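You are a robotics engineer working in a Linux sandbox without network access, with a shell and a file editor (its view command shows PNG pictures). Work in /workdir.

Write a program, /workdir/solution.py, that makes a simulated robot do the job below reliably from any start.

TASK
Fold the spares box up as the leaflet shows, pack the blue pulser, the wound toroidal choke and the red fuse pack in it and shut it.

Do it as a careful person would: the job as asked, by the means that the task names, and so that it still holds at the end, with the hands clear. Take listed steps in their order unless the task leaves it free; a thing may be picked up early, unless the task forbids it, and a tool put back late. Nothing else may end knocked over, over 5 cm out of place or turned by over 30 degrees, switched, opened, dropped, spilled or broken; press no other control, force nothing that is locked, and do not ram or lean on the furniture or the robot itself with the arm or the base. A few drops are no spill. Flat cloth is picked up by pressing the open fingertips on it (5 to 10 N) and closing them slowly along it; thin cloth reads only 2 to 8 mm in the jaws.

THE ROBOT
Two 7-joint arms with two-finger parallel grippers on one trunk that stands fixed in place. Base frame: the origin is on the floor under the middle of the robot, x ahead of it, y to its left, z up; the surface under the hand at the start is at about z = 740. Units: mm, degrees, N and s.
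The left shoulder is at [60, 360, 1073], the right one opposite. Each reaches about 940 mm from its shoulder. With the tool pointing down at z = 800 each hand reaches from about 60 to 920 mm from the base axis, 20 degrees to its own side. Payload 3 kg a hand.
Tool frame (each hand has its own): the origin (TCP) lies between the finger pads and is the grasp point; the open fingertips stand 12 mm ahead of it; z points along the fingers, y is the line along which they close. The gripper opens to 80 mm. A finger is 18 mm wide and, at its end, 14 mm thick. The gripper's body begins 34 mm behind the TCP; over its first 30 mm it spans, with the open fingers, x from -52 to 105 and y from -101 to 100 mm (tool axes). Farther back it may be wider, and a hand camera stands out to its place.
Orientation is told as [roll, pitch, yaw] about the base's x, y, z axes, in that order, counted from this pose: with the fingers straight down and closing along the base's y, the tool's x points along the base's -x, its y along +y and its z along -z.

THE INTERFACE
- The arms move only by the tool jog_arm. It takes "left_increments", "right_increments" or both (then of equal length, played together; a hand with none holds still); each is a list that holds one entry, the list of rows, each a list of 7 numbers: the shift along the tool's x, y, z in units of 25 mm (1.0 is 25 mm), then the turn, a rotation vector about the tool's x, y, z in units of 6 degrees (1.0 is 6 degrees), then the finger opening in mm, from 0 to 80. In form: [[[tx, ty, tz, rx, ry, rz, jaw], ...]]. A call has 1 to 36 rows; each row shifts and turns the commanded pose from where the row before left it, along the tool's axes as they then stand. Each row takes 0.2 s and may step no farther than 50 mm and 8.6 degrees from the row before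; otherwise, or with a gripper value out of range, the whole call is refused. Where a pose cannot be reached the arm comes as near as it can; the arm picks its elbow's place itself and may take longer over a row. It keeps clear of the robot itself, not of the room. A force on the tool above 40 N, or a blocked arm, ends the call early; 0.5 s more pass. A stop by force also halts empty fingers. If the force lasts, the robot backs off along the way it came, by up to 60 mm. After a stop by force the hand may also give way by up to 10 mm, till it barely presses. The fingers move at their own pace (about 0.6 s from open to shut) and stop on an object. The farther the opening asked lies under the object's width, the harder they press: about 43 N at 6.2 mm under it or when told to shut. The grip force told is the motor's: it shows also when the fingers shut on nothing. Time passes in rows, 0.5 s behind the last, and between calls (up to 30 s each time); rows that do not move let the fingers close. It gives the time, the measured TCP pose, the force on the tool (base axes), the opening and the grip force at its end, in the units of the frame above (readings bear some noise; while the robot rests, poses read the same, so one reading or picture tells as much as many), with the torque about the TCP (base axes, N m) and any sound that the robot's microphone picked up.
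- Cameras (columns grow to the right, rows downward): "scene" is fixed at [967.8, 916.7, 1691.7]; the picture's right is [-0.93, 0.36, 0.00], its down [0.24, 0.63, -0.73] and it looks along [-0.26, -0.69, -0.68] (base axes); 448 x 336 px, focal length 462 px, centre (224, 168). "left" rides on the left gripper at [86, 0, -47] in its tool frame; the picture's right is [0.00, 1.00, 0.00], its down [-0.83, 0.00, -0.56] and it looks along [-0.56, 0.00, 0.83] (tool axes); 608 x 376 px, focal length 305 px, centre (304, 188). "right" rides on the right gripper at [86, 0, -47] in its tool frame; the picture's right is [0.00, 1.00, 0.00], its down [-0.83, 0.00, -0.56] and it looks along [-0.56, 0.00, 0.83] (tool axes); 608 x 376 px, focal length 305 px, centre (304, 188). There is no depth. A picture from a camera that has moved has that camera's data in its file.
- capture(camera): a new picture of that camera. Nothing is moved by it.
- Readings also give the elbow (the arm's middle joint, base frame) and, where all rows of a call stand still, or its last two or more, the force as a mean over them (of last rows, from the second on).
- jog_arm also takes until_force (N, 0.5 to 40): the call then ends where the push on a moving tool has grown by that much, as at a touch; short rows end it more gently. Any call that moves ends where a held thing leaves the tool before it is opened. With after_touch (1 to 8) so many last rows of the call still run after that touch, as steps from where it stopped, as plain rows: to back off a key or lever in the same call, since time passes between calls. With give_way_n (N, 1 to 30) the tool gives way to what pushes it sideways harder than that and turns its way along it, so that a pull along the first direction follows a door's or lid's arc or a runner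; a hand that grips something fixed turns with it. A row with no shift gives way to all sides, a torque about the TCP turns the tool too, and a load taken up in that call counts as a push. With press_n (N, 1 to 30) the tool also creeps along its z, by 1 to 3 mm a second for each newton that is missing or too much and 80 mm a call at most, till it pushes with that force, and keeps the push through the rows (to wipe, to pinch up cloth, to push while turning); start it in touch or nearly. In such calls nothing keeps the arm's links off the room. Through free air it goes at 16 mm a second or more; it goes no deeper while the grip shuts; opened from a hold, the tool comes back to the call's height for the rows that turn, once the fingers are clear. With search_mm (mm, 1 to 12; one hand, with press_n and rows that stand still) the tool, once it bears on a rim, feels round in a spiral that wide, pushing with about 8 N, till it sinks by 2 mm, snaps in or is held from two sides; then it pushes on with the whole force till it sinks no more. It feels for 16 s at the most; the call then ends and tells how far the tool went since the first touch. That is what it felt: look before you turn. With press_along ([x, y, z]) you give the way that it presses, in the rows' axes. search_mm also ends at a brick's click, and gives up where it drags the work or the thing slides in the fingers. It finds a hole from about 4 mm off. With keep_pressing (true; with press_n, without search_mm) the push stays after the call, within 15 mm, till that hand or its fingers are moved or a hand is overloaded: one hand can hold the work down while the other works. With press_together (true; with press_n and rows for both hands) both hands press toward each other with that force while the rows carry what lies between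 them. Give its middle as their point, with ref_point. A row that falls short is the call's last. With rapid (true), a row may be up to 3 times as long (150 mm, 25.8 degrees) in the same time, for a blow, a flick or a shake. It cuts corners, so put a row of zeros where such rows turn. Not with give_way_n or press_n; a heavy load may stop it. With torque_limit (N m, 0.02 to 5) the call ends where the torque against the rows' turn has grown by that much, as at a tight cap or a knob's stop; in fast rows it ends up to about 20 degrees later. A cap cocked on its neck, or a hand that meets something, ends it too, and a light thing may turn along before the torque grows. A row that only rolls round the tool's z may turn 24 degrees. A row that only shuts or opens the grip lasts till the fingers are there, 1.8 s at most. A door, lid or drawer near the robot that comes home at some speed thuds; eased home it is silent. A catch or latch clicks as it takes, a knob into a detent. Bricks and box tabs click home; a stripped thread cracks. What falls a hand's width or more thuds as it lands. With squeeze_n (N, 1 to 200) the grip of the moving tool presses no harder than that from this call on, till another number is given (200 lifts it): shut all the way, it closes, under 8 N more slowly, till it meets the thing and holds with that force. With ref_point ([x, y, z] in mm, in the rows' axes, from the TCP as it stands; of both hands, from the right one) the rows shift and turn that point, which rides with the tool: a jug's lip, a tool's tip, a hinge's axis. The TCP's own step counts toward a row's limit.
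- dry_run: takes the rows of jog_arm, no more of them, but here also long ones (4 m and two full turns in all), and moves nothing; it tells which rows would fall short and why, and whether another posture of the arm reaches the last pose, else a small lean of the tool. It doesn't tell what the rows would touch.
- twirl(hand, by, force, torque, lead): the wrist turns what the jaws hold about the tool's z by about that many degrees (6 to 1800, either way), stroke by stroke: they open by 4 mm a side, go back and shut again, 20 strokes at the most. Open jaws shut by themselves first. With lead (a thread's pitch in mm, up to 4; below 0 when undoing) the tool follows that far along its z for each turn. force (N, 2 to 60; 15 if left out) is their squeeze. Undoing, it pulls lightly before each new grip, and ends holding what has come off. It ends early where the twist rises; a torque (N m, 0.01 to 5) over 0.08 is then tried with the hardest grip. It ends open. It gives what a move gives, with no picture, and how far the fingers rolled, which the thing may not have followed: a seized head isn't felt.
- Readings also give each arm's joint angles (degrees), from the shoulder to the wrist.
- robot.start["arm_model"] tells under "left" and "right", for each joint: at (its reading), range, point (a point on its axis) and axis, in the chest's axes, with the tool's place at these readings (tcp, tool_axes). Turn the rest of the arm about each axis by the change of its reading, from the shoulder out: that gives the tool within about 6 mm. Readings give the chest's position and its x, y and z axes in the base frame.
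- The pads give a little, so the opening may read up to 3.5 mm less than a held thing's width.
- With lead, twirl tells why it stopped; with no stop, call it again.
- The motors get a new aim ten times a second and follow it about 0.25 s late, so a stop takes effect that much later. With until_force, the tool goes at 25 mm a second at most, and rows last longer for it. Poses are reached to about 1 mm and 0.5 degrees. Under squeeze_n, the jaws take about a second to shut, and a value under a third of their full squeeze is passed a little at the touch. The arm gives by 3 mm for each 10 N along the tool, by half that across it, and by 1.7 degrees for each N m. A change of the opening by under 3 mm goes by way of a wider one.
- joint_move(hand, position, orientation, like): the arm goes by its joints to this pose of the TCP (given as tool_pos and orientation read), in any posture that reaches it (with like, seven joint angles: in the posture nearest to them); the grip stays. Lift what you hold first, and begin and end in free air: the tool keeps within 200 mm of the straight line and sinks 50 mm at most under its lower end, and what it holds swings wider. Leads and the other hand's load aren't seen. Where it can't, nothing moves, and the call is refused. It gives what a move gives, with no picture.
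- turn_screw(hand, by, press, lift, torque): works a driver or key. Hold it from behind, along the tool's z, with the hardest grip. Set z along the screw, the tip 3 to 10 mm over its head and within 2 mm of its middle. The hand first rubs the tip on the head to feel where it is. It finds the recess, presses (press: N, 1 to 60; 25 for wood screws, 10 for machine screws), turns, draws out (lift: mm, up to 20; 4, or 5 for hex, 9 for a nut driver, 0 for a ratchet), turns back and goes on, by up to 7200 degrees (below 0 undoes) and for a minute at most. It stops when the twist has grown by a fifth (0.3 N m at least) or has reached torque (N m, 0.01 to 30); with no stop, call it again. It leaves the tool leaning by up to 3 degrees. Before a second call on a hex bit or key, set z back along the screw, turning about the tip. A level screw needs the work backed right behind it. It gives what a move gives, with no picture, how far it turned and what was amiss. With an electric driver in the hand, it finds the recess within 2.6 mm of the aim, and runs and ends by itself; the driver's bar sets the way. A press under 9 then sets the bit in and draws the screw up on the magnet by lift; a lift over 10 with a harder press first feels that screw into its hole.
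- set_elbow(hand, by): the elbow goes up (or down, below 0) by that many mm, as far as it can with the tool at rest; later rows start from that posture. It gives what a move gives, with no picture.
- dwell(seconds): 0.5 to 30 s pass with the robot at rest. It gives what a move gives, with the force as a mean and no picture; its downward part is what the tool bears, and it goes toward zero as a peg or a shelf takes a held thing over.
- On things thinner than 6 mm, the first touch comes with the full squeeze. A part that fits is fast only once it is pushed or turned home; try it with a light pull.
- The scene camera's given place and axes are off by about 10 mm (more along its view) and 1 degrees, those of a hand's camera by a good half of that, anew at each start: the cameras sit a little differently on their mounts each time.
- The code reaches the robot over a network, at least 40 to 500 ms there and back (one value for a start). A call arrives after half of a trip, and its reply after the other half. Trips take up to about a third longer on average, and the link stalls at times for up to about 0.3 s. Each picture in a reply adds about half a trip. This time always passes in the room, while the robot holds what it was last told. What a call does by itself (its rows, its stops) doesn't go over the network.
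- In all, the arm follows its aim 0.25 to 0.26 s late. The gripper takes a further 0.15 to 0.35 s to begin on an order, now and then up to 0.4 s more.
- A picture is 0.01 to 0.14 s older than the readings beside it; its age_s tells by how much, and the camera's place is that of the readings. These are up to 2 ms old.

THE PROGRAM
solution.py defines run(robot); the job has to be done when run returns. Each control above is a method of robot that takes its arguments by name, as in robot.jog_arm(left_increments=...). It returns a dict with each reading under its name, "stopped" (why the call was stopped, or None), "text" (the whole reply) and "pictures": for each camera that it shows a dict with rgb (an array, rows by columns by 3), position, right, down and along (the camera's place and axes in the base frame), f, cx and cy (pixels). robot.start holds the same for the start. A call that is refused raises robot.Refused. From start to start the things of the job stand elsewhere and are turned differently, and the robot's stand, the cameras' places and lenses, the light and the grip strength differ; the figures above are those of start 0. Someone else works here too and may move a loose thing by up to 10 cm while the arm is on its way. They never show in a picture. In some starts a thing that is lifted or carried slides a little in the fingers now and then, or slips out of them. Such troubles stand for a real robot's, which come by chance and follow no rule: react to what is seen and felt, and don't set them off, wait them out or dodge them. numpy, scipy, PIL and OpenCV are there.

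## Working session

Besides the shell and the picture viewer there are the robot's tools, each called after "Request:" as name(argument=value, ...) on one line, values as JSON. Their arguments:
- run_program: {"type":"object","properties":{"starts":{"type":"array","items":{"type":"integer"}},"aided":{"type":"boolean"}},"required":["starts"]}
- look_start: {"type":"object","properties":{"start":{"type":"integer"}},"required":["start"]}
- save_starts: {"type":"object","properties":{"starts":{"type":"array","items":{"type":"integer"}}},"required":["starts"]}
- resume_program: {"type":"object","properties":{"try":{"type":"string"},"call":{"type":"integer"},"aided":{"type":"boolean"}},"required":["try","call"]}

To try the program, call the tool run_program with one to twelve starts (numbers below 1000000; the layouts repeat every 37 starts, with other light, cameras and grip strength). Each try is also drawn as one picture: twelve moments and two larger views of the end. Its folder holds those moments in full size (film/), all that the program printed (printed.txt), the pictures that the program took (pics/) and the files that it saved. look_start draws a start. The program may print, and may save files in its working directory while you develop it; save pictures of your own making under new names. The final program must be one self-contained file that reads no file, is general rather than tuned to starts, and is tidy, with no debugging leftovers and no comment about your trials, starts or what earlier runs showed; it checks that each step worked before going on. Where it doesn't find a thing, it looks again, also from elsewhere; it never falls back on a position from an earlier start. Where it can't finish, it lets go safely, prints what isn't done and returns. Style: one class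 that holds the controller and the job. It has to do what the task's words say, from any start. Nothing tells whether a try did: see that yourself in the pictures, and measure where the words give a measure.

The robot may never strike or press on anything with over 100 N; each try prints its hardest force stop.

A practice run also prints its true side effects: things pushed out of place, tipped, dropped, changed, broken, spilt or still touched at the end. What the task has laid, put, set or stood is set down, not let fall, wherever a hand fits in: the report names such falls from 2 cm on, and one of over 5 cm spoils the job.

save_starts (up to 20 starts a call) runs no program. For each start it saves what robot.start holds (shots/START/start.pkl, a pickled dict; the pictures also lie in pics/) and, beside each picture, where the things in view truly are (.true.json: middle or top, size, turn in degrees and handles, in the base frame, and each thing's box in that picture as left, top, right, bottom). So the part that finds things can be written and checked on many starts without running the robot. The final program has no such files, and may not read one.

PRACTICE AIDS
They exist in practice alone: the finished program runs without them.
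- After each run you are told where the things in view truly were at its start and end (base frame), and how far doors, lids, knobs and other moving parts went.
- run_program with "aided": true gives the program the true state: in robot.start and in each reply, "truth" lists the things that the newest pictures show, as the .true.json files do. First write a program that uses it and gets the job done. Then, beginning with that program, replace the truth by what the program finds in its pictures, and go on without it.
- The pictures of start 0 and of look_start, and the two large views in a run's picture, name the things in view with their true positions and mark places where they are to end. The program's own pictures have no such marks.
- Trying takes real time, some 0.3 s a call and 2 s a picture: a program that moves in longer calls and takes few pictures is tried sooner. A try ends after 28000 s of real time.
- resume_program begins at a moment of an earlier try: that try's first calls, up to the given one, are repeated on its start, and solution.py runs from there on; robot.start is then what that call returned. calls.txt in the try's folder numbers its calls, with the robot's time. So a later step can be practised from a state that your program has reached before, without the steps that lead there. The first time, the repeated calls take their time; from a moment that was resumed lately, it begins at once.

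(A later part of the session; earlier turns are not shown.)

Request:
run_program(starts=[1,17,20,24,2,4,5,8,9,10], aided=true)

```text
start 1: the program ran to its end; ended at 570 s after 247 calls; force stops 0; side effects: none; picture: runs/092_start1/film.png
truly, at the start (base frame, mm): spares box middle [553.0, 31.0, 741.0], turned -91.0 degrees; blue pulser middle [772.0, -183.0, 750.0], turned 91.0 degrees; spares box inside top [555.0, 31.0, 743.0], turned -91.0 degrees; wound toroidal choke middle [447.0, -240.0, 750.0], turned -167.0 degrees; red fuse pack middle [642.0, -201.0, 750.0], turned 151.0 degrees; leaflet middle [589.0, -381.0, 873.0], turned 179.0 degrees; spares box left back ear middle [658.0, 134.0, 741.0], turned to 0.0 degrees (shut 90.0, open 0.0); spares box left side middle [555.0, 136.0, 741.0], turned to -0.0 degrees (shut 90.0, open 0.0); spares box back wall middle [656.0, 29.0, 741.0], turned to -0.0 degrees (shut 90.0, open 0.0); spares box left lid wing middle [759.0, 122.0, 741.0], turned to 0.0 degrees (shut 90.0, open 0.0); spares box lid middle [754.0, 27.0, 741.0], turned to 0.0 degrees (shut 90.0, open 0.0); spares box left front ear middle [450.0, 138.0, 741.0], turned to -0.0 degrees (shut 90.0, open 0.0); spares box front wall middle [450.0, 33.0, 741.0], turned to -0.0 degrees (shut 90.0, open 0.0); spares box right back ear middle [654.0, -77.0, 741.0], turned to 0.0 degrees (shut 90.0, open 0.0); spares box wall top middle [422.0, 33.0, 741.0], turned to -0.0 degrees (shut 90.0, open 0.0); spares box right side middle [551.0, -75.0, 741.0], turned to 0.0 degrees (shut 90.0, open 0.0)
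truly, at the end (base frame, mm): spares box middle [418.0, 20.0, 741.0], turned -87.0 degrees; spares box lid middle [425.0, 20.0, 790.0], turned to 92.5 degrees (shut 90.0, open 0.0); spares box wall top middle [342.0, 16.0, 790.0], turned to 75.6 degrees (shut 90.0, open 0.0); spares box left lid wing middle [418.0, 94.0, 771.0], turned to 98.9 degrees (shut 90.0, open 0.0); spares box lid flap middle [350.0, 16.0, 770.0], turned to 87.2 degrees (shut 90.0, open 0.0); spares box inner wall middle [346.0, 16.0, 767.0], turned to 103.3 degrees (shut 90.0, open 0.0); spares box front wall middle [339.0, 16.0, 766.0], turned to 89.6 degrees (shut 90.0, open 0.0); spares box left side middle [413.0, 102.0, 766.0], turned to 89.2 degrees (shut 90.0, open 0.0); spares box right lid wing middle [426.0, -54.0, 771.0], turned to 98.3 degrees (shut 90.0, open 0.0); spares box back wall middle [498.0, 24.0, 766.0], turned to 87.4 degrees (shut 90.0, open 0.0); spares box right side middle [422.0, -61.0, 766.0], turned to 90.1 degrees (shut 90.0, open 0.0)
truly, parts that move: spares box left back ear turns from 90 (shut) to 0 (open) degrees: 0 at the start, -54.9 to 92.6 on the way, 89.4 at the end; spares box left side turns from 90 (shut) to 0 (open) degrees: -0 at the start, -0 to 153.8 on the way, 89.2 at the end; spares box back wall turns from 90 (shut) to 0 (open) degrees: -0 at the start, -1.2 to 90.5 on the way, 87.4 at the end; spares box left lid wing turns from 90 (shut) to 0 (open) degrees: 0 at the start, 0 to 172 on the way, 98.9 at the end; spares box lid turns from 90 (shut) to 0 (open) degrees: 0 at the start, -0.8 to 92.5 on the way, 92.5 at the end; spares box left front ear turns from 90 (shut) to 0 (open) degrees: -0 at the start, -54.9 to 91.3 on the way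, 89.6 at the end; spares box front wall turns from 90 (shut) to 0 (open) degrees: -0 at the start, -0.2 to 90.6 on the way, 89.6 at the end; spares box right back ear turns from 90 (shut) to 0 (open) degrees: 0 at the start, -58.6 to 91.3 on the way, 90 at the end

start 17: the program ran to its end; ended at 607 s after 272 calls; force stops 1, the hardest at 40 N; side effects: none; picture: runs/092_start17/film.png
truly, at the start (base frame, mm): spares box middle [503.0, 60.0, 741.0], turned -24.0 degrees; blue pulser middle [933.0, 292.0, 750.0], turned -18.0 degrees; spares box inside top [503.0, 62.0, 743.0], turned -24.0 degrees; wound toroidal choke middle [752.0, 45.0, 750.0], turned -107.0 degrees; red fuse pack middle [605.0, -214.0, 750.0], turned 125.0 degrees; spares box right front ear middle [556.0, -79.0, 741.0], turned to -0.0 degrees (shut 90.0, open 0.0); spares box inner wall middle [438.0, -83.0, 741.0], turned to -0.0 degrees (shut 90.0, open 0.0); spares box wall top middle [449.0, -59.0, 741.0], turned to -0.0 degrees (shut 90.0, open 0.0); spares box front wall middle [460.0, -34.0, 741.0], turned to -0.0 degrees (shut 90.0, open 0.0); spares box right side middle [599.0, 17.0, 741.0], turned to 0.0 degrees (shut 90.0, open 0.0); spares box lid middle [585.0, 244.0, 741.0], turned to -0.0 degrees (shut 90.0, open 0.0); spares box lid flap middle [623.0, 329.0, 741.0], turned to 0.0 degrees (shut 90.0, open 0.0); spares box right lid wing middle [673.0, 208.0, 741.0], turned to 0.0 degrees (shut 90.0, open 0.0); spares box left lid wing middle [499.0, 286.0, 741.0], turned to 0.0 degrees (shut 90.0, open 0.0); spares box left front ear middle [363.0, 8.0, 741.0], turned to -0.0 degrees (shut 90.0, open 0.0); spares box back wall middle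 [545.0, 155.0, 741.0], turned to -0.0 degrees (shut 90.0, open 0.0)
truly, at the end (base frame, mm): spares box middle [491.0, 25.0, 741.0], turned -29.0 degrees; spares box lid middle [495.0, 31.0, 792.0], turned to 90.9 degrees (shut 90.0, open 0.0); spares box wall top middle [455.0, -42.0, 790.0], turned to 75.5 degrees (shut 90.0, open 0.0); spares box left lid wing middle [428.0, 64.0, 774.0], turned to 98.7 degrees (shut 90.0, open 0.0); spares box lid flap middle [459.0, -35.0, 775.0], turned to 88.4 degrees (shut 90.0, open 0.0); spares box inner wall middle [457.0, -39.0, 768.0], turned to 103.4 degrees (shut 90.0, open 0.0); spares box front wall middle [453.0, -45.0, 766.0], turned to 89.6 degrees (shut 90.0, open 0.0); spares box left side middle [420.0, 64.0, 766.0], turned to 89.0 degrees (shut 90.0, open 0.0); spares box right lid wing middle [558.0, -8.0, 774.0], turned to 97.7 degrees (shut 90.0, open 0.0); spares box back wall middle [530.0, 95.0, 766.0], turned to 87.3 degrees (shut 90.0, open 0.0); spares box right side middle [563.0, -15.0, 766.0], turned to 89.7 degrees (shut 90.0, open 0.0)
truly, parts that move: spares box right front ear turns from 90 (shut) to 0 (open) degrees: -0 at the start, -32.5 to 93.5 on the way, 89.6 at the end; spares box inner wall turns from 90 (shut) to 0 (open) degrees: -0 at the start, -0 to 130.5 on the way, 103.4 at the end; spares box wall top turns from 90 (shut) to 0 (open) degrees: -0 at the start, -0 to 81.6 on the way, 75.5 at the end; spares box front wall turns from 90 (shut) to 0 (open) degrees: -0 at the start, -0.1 to 90.6 on the way, 89.6 at the end; spares box right side turns from 90 (shut) to 0 (open) degrees: 0 at the start, 0 to 148.1 on the way, 89.7 at the end; spares box lid turns from 90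 (shut) to 0 (open) degrees: -0 at the start, -1.4 to 91 on the way, 90.9 at the end; spares box lid flap turns from 90 (shut) to 0 (open) degrees: 0 at the start, 0 to 128 on the way, 88.4 at the end; spares box right lid wing turns from 90 (shut) to 0 (open) degrees: 0 at the start, 0 to 170.8 on the way, 97.7 at the end

start 20: the program ran to its end; ended at 617 s after 274 calls; force stops 0; side effects: none; picture: runs/092_start20/film.png
truly, at the start (base frame, mm): spares box middle [504.0, -36.0, 741.0], turned -112.0 degrees; blue pulser middle [821.0, -183.0, 750.0], turned 78.0 degrees; spares box inside top [506.0, -37.0, 743.0], turned -112.0 degrees; wound toroidal choke middle [586.0, -227.0, 750.0], turned -120.0 degrees; red fuse pack middle [439.0, -223.0, 750.0], turned -123.0 degrees; leaflet middle [607.0, -408.0, 873.0], turned 174.0 degrees; spares box left back ear middle [640.0, 22.0, 741.0], turned to 0.0 degrees (shut 90.0, open 0.0); spares box left side middle [545.0, 62.0, 741.0], turned to 0.0 degrees (shut 90.0, open 0.0); spares box left lid wing middle [730.0, -26.0, 741.0], turned to 0.0 degrees (shut 90.0, open 0.0); spares box right back ear middle [559.0, -173.0, 741.0], turned to 0.0 degrees (shut 90.0, open 0.0); spares box right side middle [464.0, -134.0, 741.0], turned to 0.0 degrees (shut 90.0, open 0.0); spares box back wall middle [600.0, -75.0, 741.0], turned to -0.0 degrees (shut 90.0, open 0.0); spares box left front ear middle [448.0, 102.0, 741.0], turned to -0.0 degrees (shut 90.0, open 0.0); spares box right front ear middle [367.0, -93.0, 741.0], turned to -0.0 degrees (shut 90.0, open 0.0); spares box lid middle [690.0, -113.0, 741.0], turned to 0.0 degrees (shut 90.0, open 0.0); spares box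 right lid wing middle [657.0, -202.0, 741.0], turned to 0.0 degrees (shut 90.0, open 0.0)
truly, at the end (base frame, mm): spares box middle [506.0, -36.0, 741.0], turned -115.0 degrees; spares box lid middle [512.0, -39.0, 792.0], turned to 90.6 degrees (shut 90.0, open 0.0); spares box wall top middle [437.0, -4.0, 790.0], turned to 79.5 degrees (shut 90.0, open 0.0); spares box right lid wing middle [477.0, -105.0, 774.0], turned to 98.5 degrees (shut 90.0, open 0.0); spares box lid flap middle [444.0, -7.0, 775.0], turned to 88.6 degrees (shut 90.0, open 0.0); spares box front wall middle [434.0, -2.0, 766.0], turned to 89.5 degrees (shut 90.0, open 0.0); spares box inner wall middle [440.0, -5.0, 767.0], turned to 99.5 degrees (shut 90.0, open 0.0); spares box right side middle [471.0, -110.0, 766.0], turned to 89.2 degrees (shut 90.0, open 0.0); spares box left lid wing middle [540.0, 29.0, 774.0], turned to 98.5 degrees (shut 90.0, open 0.0); spares box back wall middle [578.0, -70.0, 766.0], turned to 87.2 degrees (shut 90.0, open 0.0); spares box left side middle [540.0, 38.0, 766.0], turned to 89.5 degrees (shut 90.0, open 0.0); leaflet middle [607.0, -408.0, 873.0], turned 174.0 degrees
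truly, parts that move: spares box left back ear turns from 90 (shut) to 0 (open) degrees: 0 at the start, -59.6 to 93.4 on the way, 90 at the end; spares box left side turns from 90 (shut) to 0 (open) degrees: 0 at the start, 0 to 155.2 on the way, 89.5 at the end; spares box left lid wing turns from 90 (shut) to 0 (open) degrees: 0 at the start, 0 to 172 on the way, 98.5 at the end; spares box right back ear turns from 90 (shut) to 0 (open) degrees: 0 at the start, -44 to 93.2 on the way, 89.4 at the end; spares box right side turns from 90 (shut) to 0 (open) degrees: 0 at the start, 0 to 150.9 on the way, 89.2 at the end; spares box back wall turns from 90 (shut) to 0 (open) degrees: -0 at the start, -1 to 90.5 on the way, 87.2 at the end; spares box left front ear turns from 90 (shut) to 0 (open) degrees: -0 at the start, -59.7 to 90 on the way, 89.6 at the end; spares box right front ear turns from 90 (shut) to 0 (open) degrees: -0 at the start, -44 to 90 on the way, 89.6 at the end

start 24: the program ran to its end; ended at 619 s after 259 calls; force stops 1, the hardest at 40 N; side effects: none; picture: runs/092_start24/film.png
truly, at the start (base frame, mm): spares box middle [611.0, 152.0, 741.0], turned -62.0 degrees; blue pulser middle [796.0, 35.0, 750.0], turned 28.0 degrees; spares box inside top [613.0, 153.0, 743.0], turned -62.0 degrees; wound toroidal choke middle [757.0, -169.0, 750.0], turned 102.0 degrees; red fuse pack middle [742.0, -64.0, 750.0], turned 167.0 degrees; spares box left side middle [561.0, 245.0, 741.0], turned to -0.0 degrees (shut 90.0, open 0.0); spares box left front ear middle [469.0, 195.0, 741.0], turned to -0.0 degrees (shut 90.0, open 0.0); spares box left back ear middle [652.0, 293.0, 741.0], turned to 0.0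 degrees (shut 90.0, open 0.0); spares box right front ear middle [569.0, 9.0, 741.0], turned to -0.0 degrees (shut 90.0, open 0.0); spares box front wall middle [520.0, 103.0, 741.0], turned to -0.0 degrees (shut 90.0, open 0.0); spares box back wall middle [702.0, 201.0, 741.0], turned to -0.0 degrees (shut 90.0, open 0.0); spares box wall top middle [496.0, 90.0, 741.0], turned to -0.0 degrees (shut 90.0, open 0.0); spares box inner wall middle [472.0, 77.0, 741.0], turned to 0.0 degrees (shut 90.0, open 0.0); spares box left lid wing middle [746.0, 332.0, 741.0], turned to 0.0 degrees (shut 90.0, open 0.0); spares box right side middle [661.0, 59.0, 741.0], turned to 0.0 degrees (shut 90.0, open 0.0); spares box lid middle [789.0, 247.0, 741.0], turned to 0.0 degrees (shut 90.0, open 0.0)
truly, at the end (base frame, mm): spares box middle [491.0, 72.0, 741.0], turned -62.0 degrees; spares box lid middle [497.0, 75.0, 790.0], turned to 92.2 degrees (shut 90.0, open 0.0); spares box wall top middle [424.0, 36.0, 790.0], turned to 77.4 degrees (shut 90.0, open 0.0); spares box left lid wing middle [459.0, 139.0, 772.0], turned to 98.8 degrees (shut 90.0, open 0.0); spares box lid flap middle [431.0, 40.0, 771.0], turned to 87.4 degrees (shut 90.0, open 0.0); spares box inner wall middle [428.0, 38.0, 767.0], turned to 101.5 degrees (shut 90.0, open 0.0); spares box front wall middle [421.0, 34.0, 766.0], turned to 89.6 degrees (shut 90.0, open 0.0); spares box left side middle [452.0, 144.0, 766.0], turned to 89.2 degrees (shut 90.0, open 0.0); spares box back wall middle [562.0, 110.0, 766.0], turned to 87.4 degrees (shut 90.0, open 0.0); spares box right side middle [530.0, 0.0, 766.0], turned to 90.5 degrees (shut 90.0, open 0.0)
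truly, parts that move: spares box left side turns from 90 (shut) to 0 (open) degrees: -0 at the start, -0 to 151.3 on the way, 89.2 at the end; spares box left front ear turns from 90 (shut) to 0 (open) degrees: -0 at the start, -45.6 to 91.3 on the way, 89.6 at the end; spares box left back ear turns from 90 (shut) to 0 (open) degrees: 0 at the start, -45.6 to 92.8 on the way, 89.4 at the end; spares box right front ear turns from 90 (shut) to 0 (open) degrees: -0 at the start, -64.4 to 90.5 on the way, 89.6 at the end; spares box front wall turns from 90 (shut) to 0 (open) degrees: -0 at the start, -0.1 to 90.7 on the way, 89.6 at the end; spares box back wall turns from 90 (shut) to 0 (open) degrees: -0 at the start, -0.9 to 90.5 on the way, 87.4 at the end; spares box wall top turns from 90 (shut) to 0 (open) degrees: -0 at the start, -0 to 82.1 on the way, 77.4 at the end; spares box inner wall turns from 90 (shut) to 0 (open) degrees: 0 at the start, 0 to 136.2 on the way, 101.5 at the end

start 2: the program ran to its end; ended at 764 s after 286 calls; force stops 1, the hardest at 40 N; side effects: none; picture: runs/092_start2/film.png
truly, at the start (base frame, mm): spares box middle [456.0, 159.0, 741.0], turned -43.0 degrees; blue pulser middle [899.0, 335.0, 750.0], turned 22.0 degrees; spares box inside top [457.0, 160.0, 743.0], turned -43.0 degrees; wound toroidal choke middle [560.0, -57.0, 750.0], turned -56.0 degrees; red fuse pack middle [604.0, 22.0, 750.0], turned -137.0 degrees; leaflet middle [823.0, -22.0, 873.0], turned -131.0 degrees; spares box left lid wing middle [527.0, 373.0, 741.0], turned to 0.0 degrees (shut 90.0, open 0.0); spares box lid middle [594.0, 305.0, 741.0], turned to 0.0 degrees (shut 90.0, open 0.0); spares box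 lid flap middle [659.0, 373.0, 741.0], turned to 0.0 degrees (shut 90.0, open 0.0); spares box left back ear middle [450.0, 306.0, 741.0], turned to 0.0 degrees (shut 90.0, open 0.0); spares box back wall middle [527.0, 234.0, 741.0], turned to -0.0 degrees (shut 90.0, open 0.0); spares box right lid wing middle [666.0, 242.0, 741.0], turned to 0.0 degrees (shut 90.0, open 0.0); spares box right front ear middle [460.0, 10.0, 741.0], turned to -0.0 degrees (shut 90.0, open 0.0); small toroid middle [762.0, 542.0, 757.0], turned -135.0 degrees; spares box right back ear middle [603.0, 161.0, 741.0], turned to 0.0 degrees (shut 90.0, open 0.0); spares box right side middle [532.0, 86.0, 741.0], turned to 0.0 degrees (shut 90.0, open 0.0)
truly, at the end (base frame, mm): spares box middle [443.0, 131.0, 741.0], turned -43.0 degrees; spares box lid middle [448.0, 136.0, 792.0], turned to 90.9 degrees (shut 90.0, open 0.0); spares box wall top middle [392.0, 75.0, 790.0], turned to 79.8 degrees (shut 90.0, open 0.0); spares box lid flap middle [398.0, 81.0, 775.0], turned to 88.4 degrees (shut 90.0, open 0.0); spares box left lid wing middle [391.0, 184.0, 774.0], turned to 98.9 degrees (shut 90.0, open 0.0); spares box inner wall middle [395.0, 78.0, 767.0], turned to 99.3 degrees (shut 90.0, open 0.0); spares box left side middle [383.0, 186.0, 766.0], turned to 89.2 degrees (shut 90.0, open 0.0); spares box front wall middle [390.0, 72.0, 766.0], turned to 89.5 degrees (shut 90.0, open 0.0); spares box right lid wing middle [500.0, 83.0, 774.0], turned to 99.3 degrees (shut 90.0, open 0.0); spares box right side middle [503.0, 75.0, 766.0], turned to 89.9 degrees (shut 90.0, open 0.0)
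truly, parts that move: spares box left lid wing turns from 90 (shut) to 0 (open) degrees: 0 at the start, 0 to 172 on the way, 98.9 at the end; spares box lid turns from 90 (shut) to 0 (open) degrees: 0 at the start, -0.7 to 91.3 on the way, 90.9 at the end; spares box lid flap turns from 90 (shut) to 0 (open) degrees: 0 at the start, 0 to 124.5 on the way, 88.4 at the end; spares box left back ear turns from 90 (shut) to 0 (open) degrees: 0 at the start, -41.3 to 90.5 on the way, 89.4 at the end; spares box back wall turns from 90 (shut) to 0 (open) degrees: -0 at the start, -1.2 to 90.5 on the way, 87.3 at the end; spares box right lid wing turns from 90 (shut) to 0 (open) degrees: 0 at the start, 0 to 172 on the way, 99.3 at the end; spares box right front ear turns from 90 (shut) to 0 (open) degrees: -0 at the start, -55.4 to 91.1 on the way, 89.6 at the end; spares box right back ear turns from 90 (shut) to 0 (open) degrees: 0 at the start, -55.3 to 91.5 on the way, 90 at the end

start 4: the program ran to its end; ended at 458 s after 164 calls; force stops 1, the hardest at 45 N; side effects: none; picture: runs/092_start4/film.png
truly, at the start (base frame, mm): spares box middle [505.0, -14.0, 741.0], turned -90.0 degrees; blue pulser middle [556.0, -195.0, 750.0], turned -71.0 degrees; spares box inside top [507.0, -14.0, 743.0], turned -90.0 degrees; wound toroidal choke middle [652.0, -195.0, 750.0], turned 15.0 degrees; red fuse pack middle [365.0, -227.0, 750.0], turned -136.0 degrees; leaflet middle [515.0, -393.0, 873.0], turned 176.0 degrees; spares box left side middle [506.0, 92.0, 741.0], turned to 0.0 degrees (shut 90.0, open 0.0); spares box front wall middle [402.0, -13.0, 741.0], turned to -0.0 degrees (shut 90.0, open 0.0); spares box left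 front ear middle [401.0, 92.0, 741.0], turned to -0.0 degrees (shut 90.0, open 0.0); spares box wall top middle [375.0, -13.0, 741.0], turned to -0.0 degrees (shut 90.0, open 0.0); spares box back wall middle [609.0, -15.0, 741.0], turned to -0.0 degrees (shut 90.0, open 0.0); spares box left back ear middle [609.0, 91.0, 741.0], turned to 0.0 degrees (shut 90.0, open 0.0); spares box inner wall middle [348.0, -13.0, 741.0], turned to 0.0 degrees (shut 90.0, open 0.0); spares box right side middle [505.0, -120.0, 741.0], turned to 0.0 degrees (shut 90.0, open 0.0); spares box right front ear middle [400.0, -119.0, 741.0], turned to -0.0 degrees (shut 90.0, open 0.0); spares box right back ear middle [607.0, -120.0, 741.0], turned to 0.0 degrees (shut 90.0, open 0.0)
truly, at the end (base frame, mm): spares box middle [414.0, -19.0, 741.0], turned -89.0 degrees; blue pulser middle [556.0, -195.0, 750.0], turned -71.0 degrees; spares box inside top [415.0, -19.0, 743.0], turned -89.0 degrees; wound toroidal choke middle [710.0, -255.0, 750.0], turned 12.0 degrees; red fuse pack middle [365.0, -227.0, 750.0], turned -136.0 degrees; spares box lid flap middle [671.0, -16.0, 840.0], turned to 65.6 degrees (shut 90.0, open 0.0); spares box wall top middle [338.0, -19.0, 790.0], turned to 80.0 degrees (shut 90.0, open 0.0); spares box left lid wing middle [599.0, 57.0, 807.0], turned to 99.0 degrees (shut 90.0, open 0.0); spares box right side middle [414.0, -100.0, 766.0], turned to 90.8 degrees (shut 90.0, open 0.0); spares box inner wall middle [341.0, -19.0, 767.0], turned to 99.0 degrees (shut 90.0, open 0.0); spares box front wall middle [334.0, -19.0, 766.0], turned to 89.5 degrees (shut 90.0, open 0.0); spares box lid middle [605.0, -17.0, 789.0], turned to 6.7 degrees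 (shut 90.0, open 0.0); spares box left front ear middle [337.0, 33.0, 766.0], turned to 89.6 degrees (shut 90.0, open 0.0); spares box right lid wing middle [601.0, -91.0, 807.0], turned to 98.7 degrees (shut 90.0, open 0.0); spares box right back ear middle [492.0, -72.0, 765.0], turned to 86.0 degrees (shut 90.0, open 0.0); spares box left side middle [413.0, 63.0, 766.0], turned to 89.1 degrees (shut 90.0, open 0.0)
truly, parts that move: spares box left side turns from 90 (shut) to 0 (open) degrees: 0 at the start, 0 to 152.7 on the way, 89.1 at the end; spares box front wall turns from 90 (shut) to 0 (open) degrees: -0 at the start, -0.1 to 90.7 on the way, 89.5 at the end; spares box left front ear turns from 90 (shut) to 0 (open) degrees: -0 at the start, -50.7 to 92.8 on the way, 89.6 at the end; spares box wall top turns from 90 (shut) to 0 (open) degrees: -0 at the start, -0 to 86.4 on the way, 80 at the end; spares box back wall turns from 90 (shut) to 0 (open) degrees: -0 at the start, -0.9 to 0.4 on the way, -0 at the end; spares box left back ear turns from 90 (shut) to 0 (open) degrees: 0 at the start, -50.7 to 89.7 on the way, 84.4 at the end; spares box inner wall turns from 90 (shut) to 0 (open) degrees: 0 at the start, 0 to 134.5 on the way, 99 at the end; spares box right side turns from 90 (shut) to 0 (open) degrees: 0 at the start, 0 to 154.2 on the way, 90.8 at the end

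start 5: the program ran to its end; ended at 541 s after 230 calls; force stops 0; side effects: none; picture: runs/092_start5/film.png
truly, at the start (base frame, mm): spares box middle [511.0, 4.0, 741.0], turned -66.0 degrees; blue pulser middle [845.0, -111.0, 750.0], turned 109.0 degrees; spares box inside top [512.0, 5.0, 743.0], turned -66.0 degrees; wound toroidal choke middle [710.0, -126.0, 750.0], turned 60.0 degrees; red fuse pack middle [448.0, -247.0, 750.0], turned 123.0 degrees; leaflet middle [627.0, -397.0, 873.0], turned -179.0 degrees; spares box left back ear middle [563.0, 142.0, 741.0], turned to 0.0 degrees (shut 90.0, open 0.0); spares box left side middle [469.0, 101.0, 741.0], turned to 0.0 degrees (shut 90.0, open 0.0); spares box back wall middle [606.0, 45.0, 741.0], turned to -0.0 degrees (shut 90.0, open 0.0); spares box left lid wing middle [660.0, 173.0, 741.0], turned to 0.0 degrees (shut 90.0, open 0.0); spares box right front ear middle [457.0, -135.0, 741.0], turned to -0.0 degrees (shut 90.0, open 0.0); spares box right side middle [553.0, -93.0, 741.0], turned to -0.0 degrees (shut 90.0, open 0.0); spares box lid middle [695.0, 84.0, 741.0], turned to -0.0 degrees (shut 90.0, open 0.0); spares box left front ear middle [373.0, 59.0, 741.0], turned to -0.0 degrees (shut 90.0, open 0.0); spares box right back ear middle [647.0, -52.0, 741.0], turned to 0.0 degrees (shut 90.0, open 0.0); spares box front wall middle [416.0, -37.0, 741.0], turned to -0.0 degrees (shut 90.0, open 0.0)
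truly, at the end (base frame, mm): spares box middle [507.0, -11.0, 741.0], turned -63.0 degrees; spares box lid middle [513.0, -7.0, 791.0], turned to 91.6 degrees (shut 90.0, open 0.0); spares box wall top middle [439.0, -45.0, 790.0], turned to 82.7 degrees (shut 90.0, open 0.0); spares box lid flap middle [446.0, -41.0, 773.0], turned to 87.9 degrees (shut 90.0, open 0.0); spares box left lid wing middle [477.0, 57.0, 773.0], turned to 98.7 degrees (shut 90.0, open 0.0); spares box front wall middle [436.0, -46.0, 766.0], turned to 89.4 degrees (shut 90.0, open 0.0); spares box inner wall middle [442.0, -43.0, 767.0], turned to 96.4 degrees (shut 90.0, open 0.0); spares box left side middle [470.0, 62.0, 766.0], turned to 89.2 degrees (shut 90.0, open 0.0); spares box right lid wing middle [544.0, -75.0, 773.0], turned to 98.6 degrees (shut 90.0, open 0.0); spares box back wall middle [578.0, 26.0, 766.0], turned to 87.3 degrees (shut 90.0, open 0.0); spares box right side middle [544.0, -83.0, 766.0], turned to 90.1 degrees (shut 90.0, open 0.0); leaflet middle [627.0, -397.0, 873.0], turned -179.0 degrees
truly, parts that move: spares box left back ear turns from 90 (shut) to 0 (open) degrees: 0 at the start, -53 to 94.4 on the way, 89.4 at the end; spares box left side turns from 90 (shut) to 0 (open) degrees: 0 at the start, 0 to 153.3 on the way, 89.2 at the end; spares box back wall turns from 90 (shut) to 0 (open) degrees: -0 at the start, -1.1 to 90.5 on the way, 87.3 at the end; spares box left lid wing turns from 90 (shut) to 0 (open) degrees: 0 at the start, -0.1 to 172 on the way, 98.7 at the end; spares box right front ear turns from 90 (shut) to 0 (open) degrees: -0 at the start, -60.5 to 91.3 on the way, 89.6 at the end; spares box right side turns from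 90 (shut) to 0 (open) degrees: -0 at the start, -0 to 155.5 on the way, 90.1 at the end; spares box lid turns from 90 (shut) to 0 (open) degrees: -0 at the start, -0.7 to 91.6 on the way, 91.6 at the end; spares box left front ear turns from 90 (shut) to 0 (open) degrees: -0 at the start, -53 to 90.1 on the way, 89.6 at the end

start 8: the program ran to its end; ended at 750 s after 278 calls; force stops 2, the hardest at 40 N; side effects: none; picture: runs/092_start8/film.png
truly, at the start (base frame, mm): spares box middle [548.0, 30.0, 741.0], turned -43.0 degrees; blue pulser middle [921.0, 165.0, 750.0], turned -28.0 degrees; spares box inside top [549.0, 32.0, 743.0], turned -43.0 degrees; wound toroidal choke middle [760.0, -78.0, 750.0], turned -130.0 degrees; red fuse pack middle [649.0, -165.0, 750.0], turned -97.0 degrees; spares box left back ear middle [540.0, 177.0, 741.0], turned to 0.0 degrees (shut 90.0, open 0.0); spares box left lid wing middle [616.0, 245.0, 741.0], turned to 0.0 degrees (shut 90.0, open 0.0); spares box back wall middle [618.0, 106.0, 741.0], turned to -0.0 degrees (shut 90.0, open 0.0); spares box lid middle [684.0, 179.0, 741.0], turned to 0.0 degrees (shut 90.0, open 0.0); spares box right front ear middle [555.0, -118.0, 741.0], turned to -0.0 degrees (shut 90.0, open 0.0); spares box left side middle [470.0, 102.0, 741.0], turned to 0.0 degrees (shut 90.0, open 0.0); leaflet middle [858.0, -200.0, 873.0], turned -135.0 degrees; spares box lid flap middle [747.0, 247.0, 741.0], turned to 0.0 degrees (shut 90.0, open 0.0); spares box right lid wing middle [757.0, 116.0, 741.0], turned to 0.0 degrees (shut 90.0, open 0.0); spares box right back ear middle [695.0, 35.0, 741.0], turned to 0.0 degrees (shut 90.0, open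 0.0); spares box inner wall middle [442.0, -86.0, 741.0], turned to 0.0 degrees (shut 90.0, open 0.0)
truly, at the end (base frame, mm): spares box middle [548.0, 5.0, 741.0], turned -44.0 degrees; spares box lid middle [553.0, 10.0, 789.0], turned to 92.8 degrees (shut 90.0, open 0.0); spares box wall top middle [495.0, -50.0, 790.0], turned to 78.2 degrees (shut 90.0, open 0.0); spares box left lid wing middle [497.0, 59.0, 771.0], turned to 99.4 degrees (shut 90.0, open 0.0); spares box lid flap middle [501.0, -44.0, 769.0], turned to 86.9 degrees (shut 90.0, open 0.0); spares box inner wall middle [498.0, -47.0, 767.0], turned to 100.8 degrees (shut 90.0, open 0.0); spares box left side middle [489.0, 61.0, 766.0], turned to 89.6 degrees (shut 90.0, open 0.0); spares box front wall middle [493.0, -52.0, 766.0], turned to 89.5 degrees (shut 90.0, open 0.0); spares box back wall middle [603.0, 63.0, 766.0], turned to 87.4 degrees (shut 90.0, open 0.0); spares box right side middle [607.0, -52.0, 766.0], turned to 89.5 degrees (shut 90.0, open 0.0); leaflet middle [858.0, -200.0, 873.0], turned -135.0 degrees
truly, parts that move: spares box left back ear turns from 90 (shut) to 0 (open) degrees: 0 at the start, -60.4 to 96.6 on the way, 89.4 at the end; spares box left lid wing turns from 90 (shut) to 0 (open) degrees: 0 at the start, 0 to 172 on the way, 99.4 at the end; spares box back wall turns from 90 (shut) to 0 (open) degrees: -0 at the start, -1.2 to 90.5 on the way, 87.4 at the end; spares box lid turns from 90 (shut) to 0 (open) degrees: 0 at the start, -0.7 to 92.8 on the way, 92.8 at the end; spares box right front ear turns from 90 (shut) to 0 (open) degrees: -0 at the start, -58.8 to 90.2 on the way, 89.6 at the end; spares box left side turns from 90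 (shut) to 0 (open) degrees: 0 at the start, 0 to 156.1 on the way, 89.6 at the end; spares box lid flap turns from 90 (shut) to 0 (open) degrees: 0 at the start, 0 to 126.3 on the way, 86.9 at the end; spares box right lid wing turns from 90 (shut) to 0 (open) degrees: 0 at the start, 0 to 172 on the way, 99 at the end

start 9: the program ran to its end; ended at 743 s after 296 calls; force stops 1, the hardest at 40 N; side effects: none; picture: runs/092_start9/film.png
truly, at the start (base frame, mm): spares box middle [583.0, 85.0, 741.0], turned -36.0 degrees; blue pulser middle [919.0, 198.0, 750.0], turned -107.0 degrees; spares box inside top [584.0, 87.0, 743.0], turned -36.0 degrees; wound toroidal choke middle [712.0, -49.0, 750.0], turned -165.0 degrees; red fuse pack middle [579.0, -192.0, 750.0], turned 102.0 degrees; leaflet middle [838.0, -160.0, 873.0], turned -136.0 degrees; spares box right front ear middle [608.0, -62.0, 741.0], turned to -0.0 degrees (shut 90.0, open 0.0); spares box left back ear middle [557.0, 230.0, 741.0], turned to 0.0 degrees (shut 90.0, open 0.0); spares box left lid wing middle [625.0, 307.0, 741.0], turned to 0.0 degrees (shut 90.0, open 0.0); spares box back wall middle [643.0, 169.0, 741.0], turned to -0.0 degrees (shut 90.0, open 0.0); spares box lid middle [700.0, 249.0, 741.0], turned to 0.0 degrees (shut 90.0, open 0.0); spares box left side middle [497.0, 147.0, 741.0], turned to 0.0 degrees (shut 90.0, open 0.0); spares box inner wall middle [491.0, -43.0, 741.0], turned to 0.0 degrees (shut 90.0, open 0.0); spares box wall top middle [507.0, -21.0, 741.0], turned to -0.0 degrees (shut 90.0, open 0.0); spares box lid flap middle [755.0, 325.0, 741.0], turned to 0.0 degrees (shut 90.0, open 0.0); spares box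 front wall middle [523.0, 1.0, 741.0], turned to -0.0 degrees (shut 90.0, open 0.0)
truly, at the end (base frame, mm): spares box middle [537.0, 5.0, 741.0], turned -37.0 degrees; spares box lid middle [541.0, 11.0, 790.0], turned to 92.2 degrees (shut 90.0, open 0.0); spares box wall top middle [491.0, -55.0, 790.0], turned to 76.9 degrees (shut 90.0, open 0.0); spares box left lid wing middle [480.0, 53.0, 772.0], turned to 98.8 degrees (shut 90.0, open 0.0); spares box lid flap middle [496.0, -49.0, 771.0], turned to 87.4 degrees (shut 90.0, open 0.0); spares box inner wall middle [493.0, -52.0, 767.0], turned to 102.0 degrees (shut 90.0, open 0.0); spares box left side middle [472.0, 55.0, 766.0], turned to 89.2 degrees (shut 90.0, open 0.0); spares box front wall middle [489.0, -58.0, 766.0], turned to 89.6 degrees (shut 90.0, open 0.0); spares box right lid wing middle [598.0, -37.0, 772.0], turned to 98.8 degrees (shut 90.0, open 0.0); spares box back wall middle [585.0, 69.0, 766.0], turned to 87.5 degrees (shut 90.0, open 0.0); spares box right side middle [602.0, -44.0, 766.0], turned to 89.9 degrees (shut 90.0, open 0.0); leaflet middle [838.0, -160.0, 873.0], turned -136.0 degrees
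truly, parts that move: spares box right front ear turns from 90 (shut) to 0 (open) degrees: -0 at the start, -39.5 to 90.2 on the way, 89.6 at the end; spares box left back ear turns from 90 (shut) to 0 (open) degrees: 0 at the start, -51.5 to 91.7 on the way, 89.4 at the end; spares box left lid wing turns from 90 (shut) to 0 (open) degrees: 0 at the start, 0 to 172 on the way, 98.8 at the end; spares box back wall turns from 90 (shut) to 0 (open) degrees: -0 at the start, -0.7 to 90.5 on the way, 87.5 at the end; spares box lid turns from 90 (shut) to 0 (open) degrees: 0 at the start, -0.9 to 92.2 on the way, 92.2 at the end; spares box left side turns from 90 (shut) to 0 (open) degrees: 0 at the start, 0 to 152.8 on the way, 89.2 at the end; spares box inner wall turns from 90 (shut) to 0 (open) degrees: 0 at the start, 0 to 132.9 on the way, 102 at the end; spares box wall top turns from 90 (shut) to 0 (open) degrees: -0 at the start, -0 to 82.7 on the way, 76.9 at the end

start 10: the program ran to its end; ended at 598 s after 255 calls; force stops 0; side effects: none; picture: runs/092_start10/film.png
truly, at the start (base frame, mm): spares box middle [465.0, 26.0, 741.0], turned -86.0 degrees; blue pulser middle [803.0, -145.0, 750.0], turned -136.0 degrees; spares box inside top [467.0, 26.0, 743.0], turned -86.0 degrees; wound toroidal choke middle [828.0, -264.0, 750.0], turned 25.0 degrees; red fuse pack middle [582.0, -162.0, 750.0], turned 170.0 degrees; leaflet middle [517.0, -382.0, 873.0], turned 180.0 degrees; spares box left back ear middle [561.0, 138.0, 741.0], turned to 0.0 degrees (shut 90.0, open 0.0); spares box back wall middle [569.0, 32.0, 741.0], turned to -0.0 degrees (shut 90.0, open 0.0); spares box left side middle [459.0, 131.0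, 741.0], turned to 0.0 degrees (shut 90.0, open 0.0); spares box left lid wing middle [663.0, 134.0, 741.0], turned to 0.0 degrees (shut 90.0, open 0.0); spares box lid middle [666.0, 39.0, 741.0], turned to 0.0 degrees (shut 90.0, open 0.0); spares box right back ear middle [575.0, -73.0, 741.0], turned to 0.0 degrees (shut 90.0, open 0.0); spares box left front ear middle [354.0, 124.0, 741.0], turned to -0.0 degrees (shut 90.0, open 0.0); spares box right side middle [472.0, -80.0, 741.0], turned to 0.0 degrees (shut 90.0, open 0.0); spares box front wall middle [362.0, 19.0, 741.0], turned to -0.0 degrees (shut 90.0, open 0.0); spares box right lid wing middle [676.0, -56.0, 741.0], turned to 0.0 degrees (shut 90.0, open 0.0)
truly, at the end (base frame, mm): spares box middle [424.0, 18.0, 741.0], turned -85.0 degrees; spares box lid middle [431.0, 18.0, 792.0], turned to 91.1 degrees (shut 90.0, open 0.0); spares box wall top middle [348.0, 12.0, 790.0], turned to 75.8 degrees (shut 90.0, open 0.0); spares box left lid wing middle [421.0, 92.0, 773.0], turned to 98.7 degrees (shut 90.0, open 0.0); spares box lid flap middle [356.0, 12.0, 774.0], turned to 88.3 degrees (shut 90.0, open 0.0); spares box inner wall middle [352.0, 12.0, 767.0], turned to 103.0 degrees (shut 90.0, open 0.0); spares box front wall middle [345.0, 11.0, 766.0], turned to 89.6 degrees (shut 90.0, open 0.0); spares box left side middle [417.0, 99.0, 766.0], turned to 89.9 degrees (shut 90.0, open 0.0); spares box right lid wing middle [434.0, -56.0, 773.0], turned to 98.5 degrees (shut 90.0, open 0.0); spares box back wall middle [504.0, 24.0, 766.0], turned to 87.3 degrees (shut 90.0, open 0.0); spares box right side middle [430.0, -63.0, 766.0], turned to 90.1 degrees (shut 90.0, open 0.0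); leaflet middle [517.0, -382.0, 873.0], turned 180.0 degrees
truly, parts that move: spares box left back ear turns from 90 (shut) to 0 (open) degrees: 0 at the start, -59.7 to 93.9 on the way, 89.4 at the end; spares box back wall turns from 90 (shut) to 0 (open) degrees: -0 at the start, -1 to 90.5 on the way, 87.3 at the end; spares box left side turns from 90 (shut) to 0 (open) degrees: 0 at the start, 0 to 155.2 on the way, 89.9 at the end; spares box left lid wing turns from 90 (shut) to 0 (open) degrees: 0 at the start, 0 to 172 on the way, 98.7 at the end; spares box lid turns from 90 (shut) to 0 (open) degrees: 0 at the start, -0.7 to 91.2 on the way, 91.1 at the end; spares box right back ear turns from 90 (shut) to 0 (open) degrees: 0 at the start, -60.3 to 93.2 on the way, 90 at the end; spares box left front ear turns from 90 (shut) to 0 (open) degrees: -0 at the start, -59.8 to 90.4 on the way, 89.6 at the end; spares box right side turns from 90 (shut) to 0 (open) degrees: 0 at the start, 0 to 155.4 on the way, 90.1 at the end
```

```bash
cd /workdir; dev/S 092
```

```text
== 092_start1
  #247 fit // q0.70 err[0.1 -1. 0.1] FL64/87
  end LS89 RS90 RF90 RB90 LF90 LB90 WT76 IW103 FW91 FL87 LW99 RW98 LID92 BW87
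== 092_start10
  #162 pick t447 B[190.1 353.4 20.9] F[0 0 1] w76 | // stopped in row 3 (right hand): the force on the tool changed by as much as was asked
  packing the blue pulser: a hand was stopped
  #255 fit // q0.75 err[-1.2 -1. -0.4] FL72/88
  end LS90 RS90 RF90 RB90 LF90 LB90 WT76 IW103 FW91 FL89 LW99 RW99 LID91 BW87
== 092_start17
  #78 fit // q0.84 err[-0.5 0.2 0.4] FW29/42
  #127 skim_table t322 A[-133.8 224.2 0.5] F[1 0 0] w30 | box=[-6 1]-1t0 // stopped in row 2 (left hand): th
  #156 raise_lid t408 A[-45.5 95.2 216.3] F[-1 1 -1] w3 | box=[0 -1]0t0 RB=89 LID=9 FL=20 // left hand out of reach, : row 19 (row 19: the arm would meet the other arm; short by 8.0 mm and 1.0 degrees)
  left q[-12. 0. 43. 135. -22. 48. 19.] e[129. 318. 1389.] right q[15. 35. 23. 124. 68. 1. -100.] e[288. -268. 1288.]
  #157 raise_lid t410 A[-46.3 94.2 217.1] F[0 0 -5] w3 B[81.9 -51.7 32.5] F[-4 -6 29] w3 | box=[-1 -1]0t1 LID=7 // left hand out of reach, : row 6 (row 6: the arm would meet the other arm; short by 7.0 mm and 1.0
  left q[-12. -0. 42. 135. -22. 48. 19.] e[127. 318. 1387.] right q[14. 35. 23. 124. 67. 1. -100.] e[287. -268. 1287.]
  #214 pick t507 B[216.3 142.6 1.9] F[0 0 0] w62 | // stopped in row 4 (right hand): the force on the tool changed by as much as was asked
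  packing the wound toroidal choke: a hand was stopped
  #272 fit // q0.72 err[0.2 0.5 0.4] FL67/88
  end LS88 RS90 RF89 RB85 LF90 LB90 WT77 IW102 FW91 FL88 LW99 RW98 LID91 BW87
== 092_start2
  #117 fit // q0.85 err[-1.8 2.5 -0.8]
  #176 fit // q0.68 err[0.9 -0.3 0.1]
  #247 travel t678 B[146.9 27. 66.5] F[-1 1 1] w0 | // stopped in row 8 (right hand): the held thing left the tool
  packing the red fuse pack: a hand was stopped
  end LS88 RS89 RF90 RB90 LF89 LB90 WT80 IW99 FW89 FL89 LW99 RW99 LID91 BW87
== 092_start20
  #74 part // choke True [-2.5 -0.1 -24. ] least0.86
  #95 part // choke True [-2.9 0.1 -18. ] least0.86
  #178 fit // q0.81 err[-1.5 -0.8 -0.4] BW22/-0
  #192 part // pulser True [1.6 10.8 -1.5] least0.6
  #274 fit // q0.76 err[-1.1 -0.9 -0.2] FL44/89
  end LS89 RS89 RF90 RB90 LF90 LB90 WT80 IW100 FW89 FL89 LW99 RW99 LID91 BW87
== 092_start24
  #99 roll_front t270 B[15.5 -73. 7.3] F[0 -1 1] w9 | box=[1 3]0t0 RS=90 WT=66 IW=114 // stopped in row 1 (right hand): the held thing left the tool
  #178 fit // q0.73 err[2.4 1.9 -0.2] LW108/99
  #187 fit // q0.80 err[0.7 2.1 -0.7] BW25/-0
  #228 fit // q0.84 err[-0.1 1.2 -0.5] slope258/268
  end LS88 RS90 RF90 RB87 LF90 LB90 WT78 IW101 FW91 FL88 LW99 RW99 LID92 BW88
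== 092_start4
  #88 roll_front t249 B[20.7 -70.2 35. ] F[-1 -1 1] w37 | box=[0 -2]-0t0 LF=93 LB=83 RB=86 FW=79 WT=5 IW=119 // stopped in row 17 (right hand):
  #89 roll_front t251 B[22.6 -69.6 14.9] F[0 1 2] w36 A[1. 75. 47.] F[0 0 3] w61 | box=[0 -3]-0t0 LF=90 RF=90 FW=89 WT=9 IW=134 // stopped in row 6 (right hand): the held thing left the tool
  #159 rise t450 B[78.2 -53.4 152.3] F[0 0 -1] w39 | // the right forearm leant on something, up to 66 N // stopped in row 5 (right hand): the arm was blocked (forearm on something outside)
  left q[7. 28. 25. 103. -26. 43. -43.] e[267. 300. 1318.] right q[-71. 26. 108. 158. -69. 37. 94.] e[171. -446. 1367.]
  #160 rise t451 A[-49.2 245.7 202.3] F[0 1 0] w60 B[81.6 -58.1 155. ] F[0 0 1] w39 | // the right forearm leant on something, up to 25 N // stopped in row 3 (right hand): the arm was blocked (forearm on somethin
  left q[6. 27. 26. 105. -26. 43. -43.] e[265. 299. 1322.] right q[-73. 28. 110. 159. -70. 38. 94.] e[171. -456. 1369.]
  Not done: a hand was stopped, and all that follows it.
  #161 let_go t453 A[-49.5 245.7 202.2] F[0 -1 0] w70 | // the right forearm leant on something, up to 5 N
  #162 let_go t454 B[81.6 -57.8 155.1] F[0 0 0] w69 | // the right forearm leant on something, up to 5 N
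  #163 rise t456 B[81.3 -59. 157.9] F[1 -1 0] w69 | // the right forearm leant on something, up to 46 N // stopped in row 2 (right hand): the arm was blocked (forearm on something outside)
  left q[6. 27. 26. 105. -26. 43. -43.] e[265. 299. 1322.] right q[-76. 26. 113. 160. -67. 37. 92.] e[161. -447. 1372.]
  #164 rise t457 A[-51.4 240.2 203.2] F[0 0 0] w70 B[83.8 -63.3 160.5] F[0 0 0] w69 | // the right forearm leant on something, up to 20 N // stopped in row 3 (right hand): the arm was blocked (forearm on somethin
  left q[6. 26. 26. 106. -25. 42. -43.] e[260. 301. 1325.] right q[-77. 28. 115. 160. -68. 38. 93.] e[161. -454. 1369.]
  ion occurred:
  Traceback (most recent call last):
  File "solution.py", line 1316, in run
  s.run()
  ~~~~~^^
  File "solution.py", line 1225, in run
  self.rise()
  ~~~~~~~~~^^
  File "solution.py", line 373, in rise
  self.move({hand: [to(*self.in_box(back[hand])[:3], n=3), self.upward(hand)] for hand in HANDS})
  ~~~~~~~~~^^^^^^^^^^^^^^^^^^^^^^^^^^^^^^^^^^^^^^^^^^^^^^^^^^^^^^^^^^^^^^^^^^^^^^^^^^^^^^^^^^^^^^
  File "solution.py", line 327, in move
  raise InterruptedError('a hand was stopped' if stop else 'a hand could not reach its place')
  InterruptedError: a hand was stopped
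  end LS89 RS90 RF90 RB86 LF90 LB85 WT80 IW99 FW89 FL66 LW99 RW99 LID7
== 092_start5
  #114 fit // q0.84 err[1.7 -2.6 0.1]
  end LS89 RS91 RF90 RB90 LF90 LB90 WT83 IW96 FW89 FL88 LW99 RW99 LID92 BW87
== 092_start8
  #191 fit // q0.62 err[1.6 0.9 -0.3]
  #278 fit // q0.76 err[-0.3 0.2 -0.1] FL51/87
  end LS90 RS90 RF90 RB90 LF90 LB90 WT78 IW101 FW91 FL87 LW100 RW99 BW87 LID93
== 092_start9
  #72 rise t216 A[-13.3 114.2 6.8] F[0 -1 0] w51 B[-0.4 -161.4 57.2] F[-1 -1 0] w12 | box=[0 1]-0t0 // stopped in row 2 (left hand): th
  #173 fit // q0.51 err[1. -2.4 -0.1] RW88/99
  #177 fit // q0.67 err[0.4 -1.1 -0.1]
  #202 part // pulser True [-6.8 5.7 4.3] least0.6
  end LS89 RS90 RF90 RB86 LF90 LB90 WT77 IW102 FW91 FL88 LW99 RW99 LID92 BW88
```

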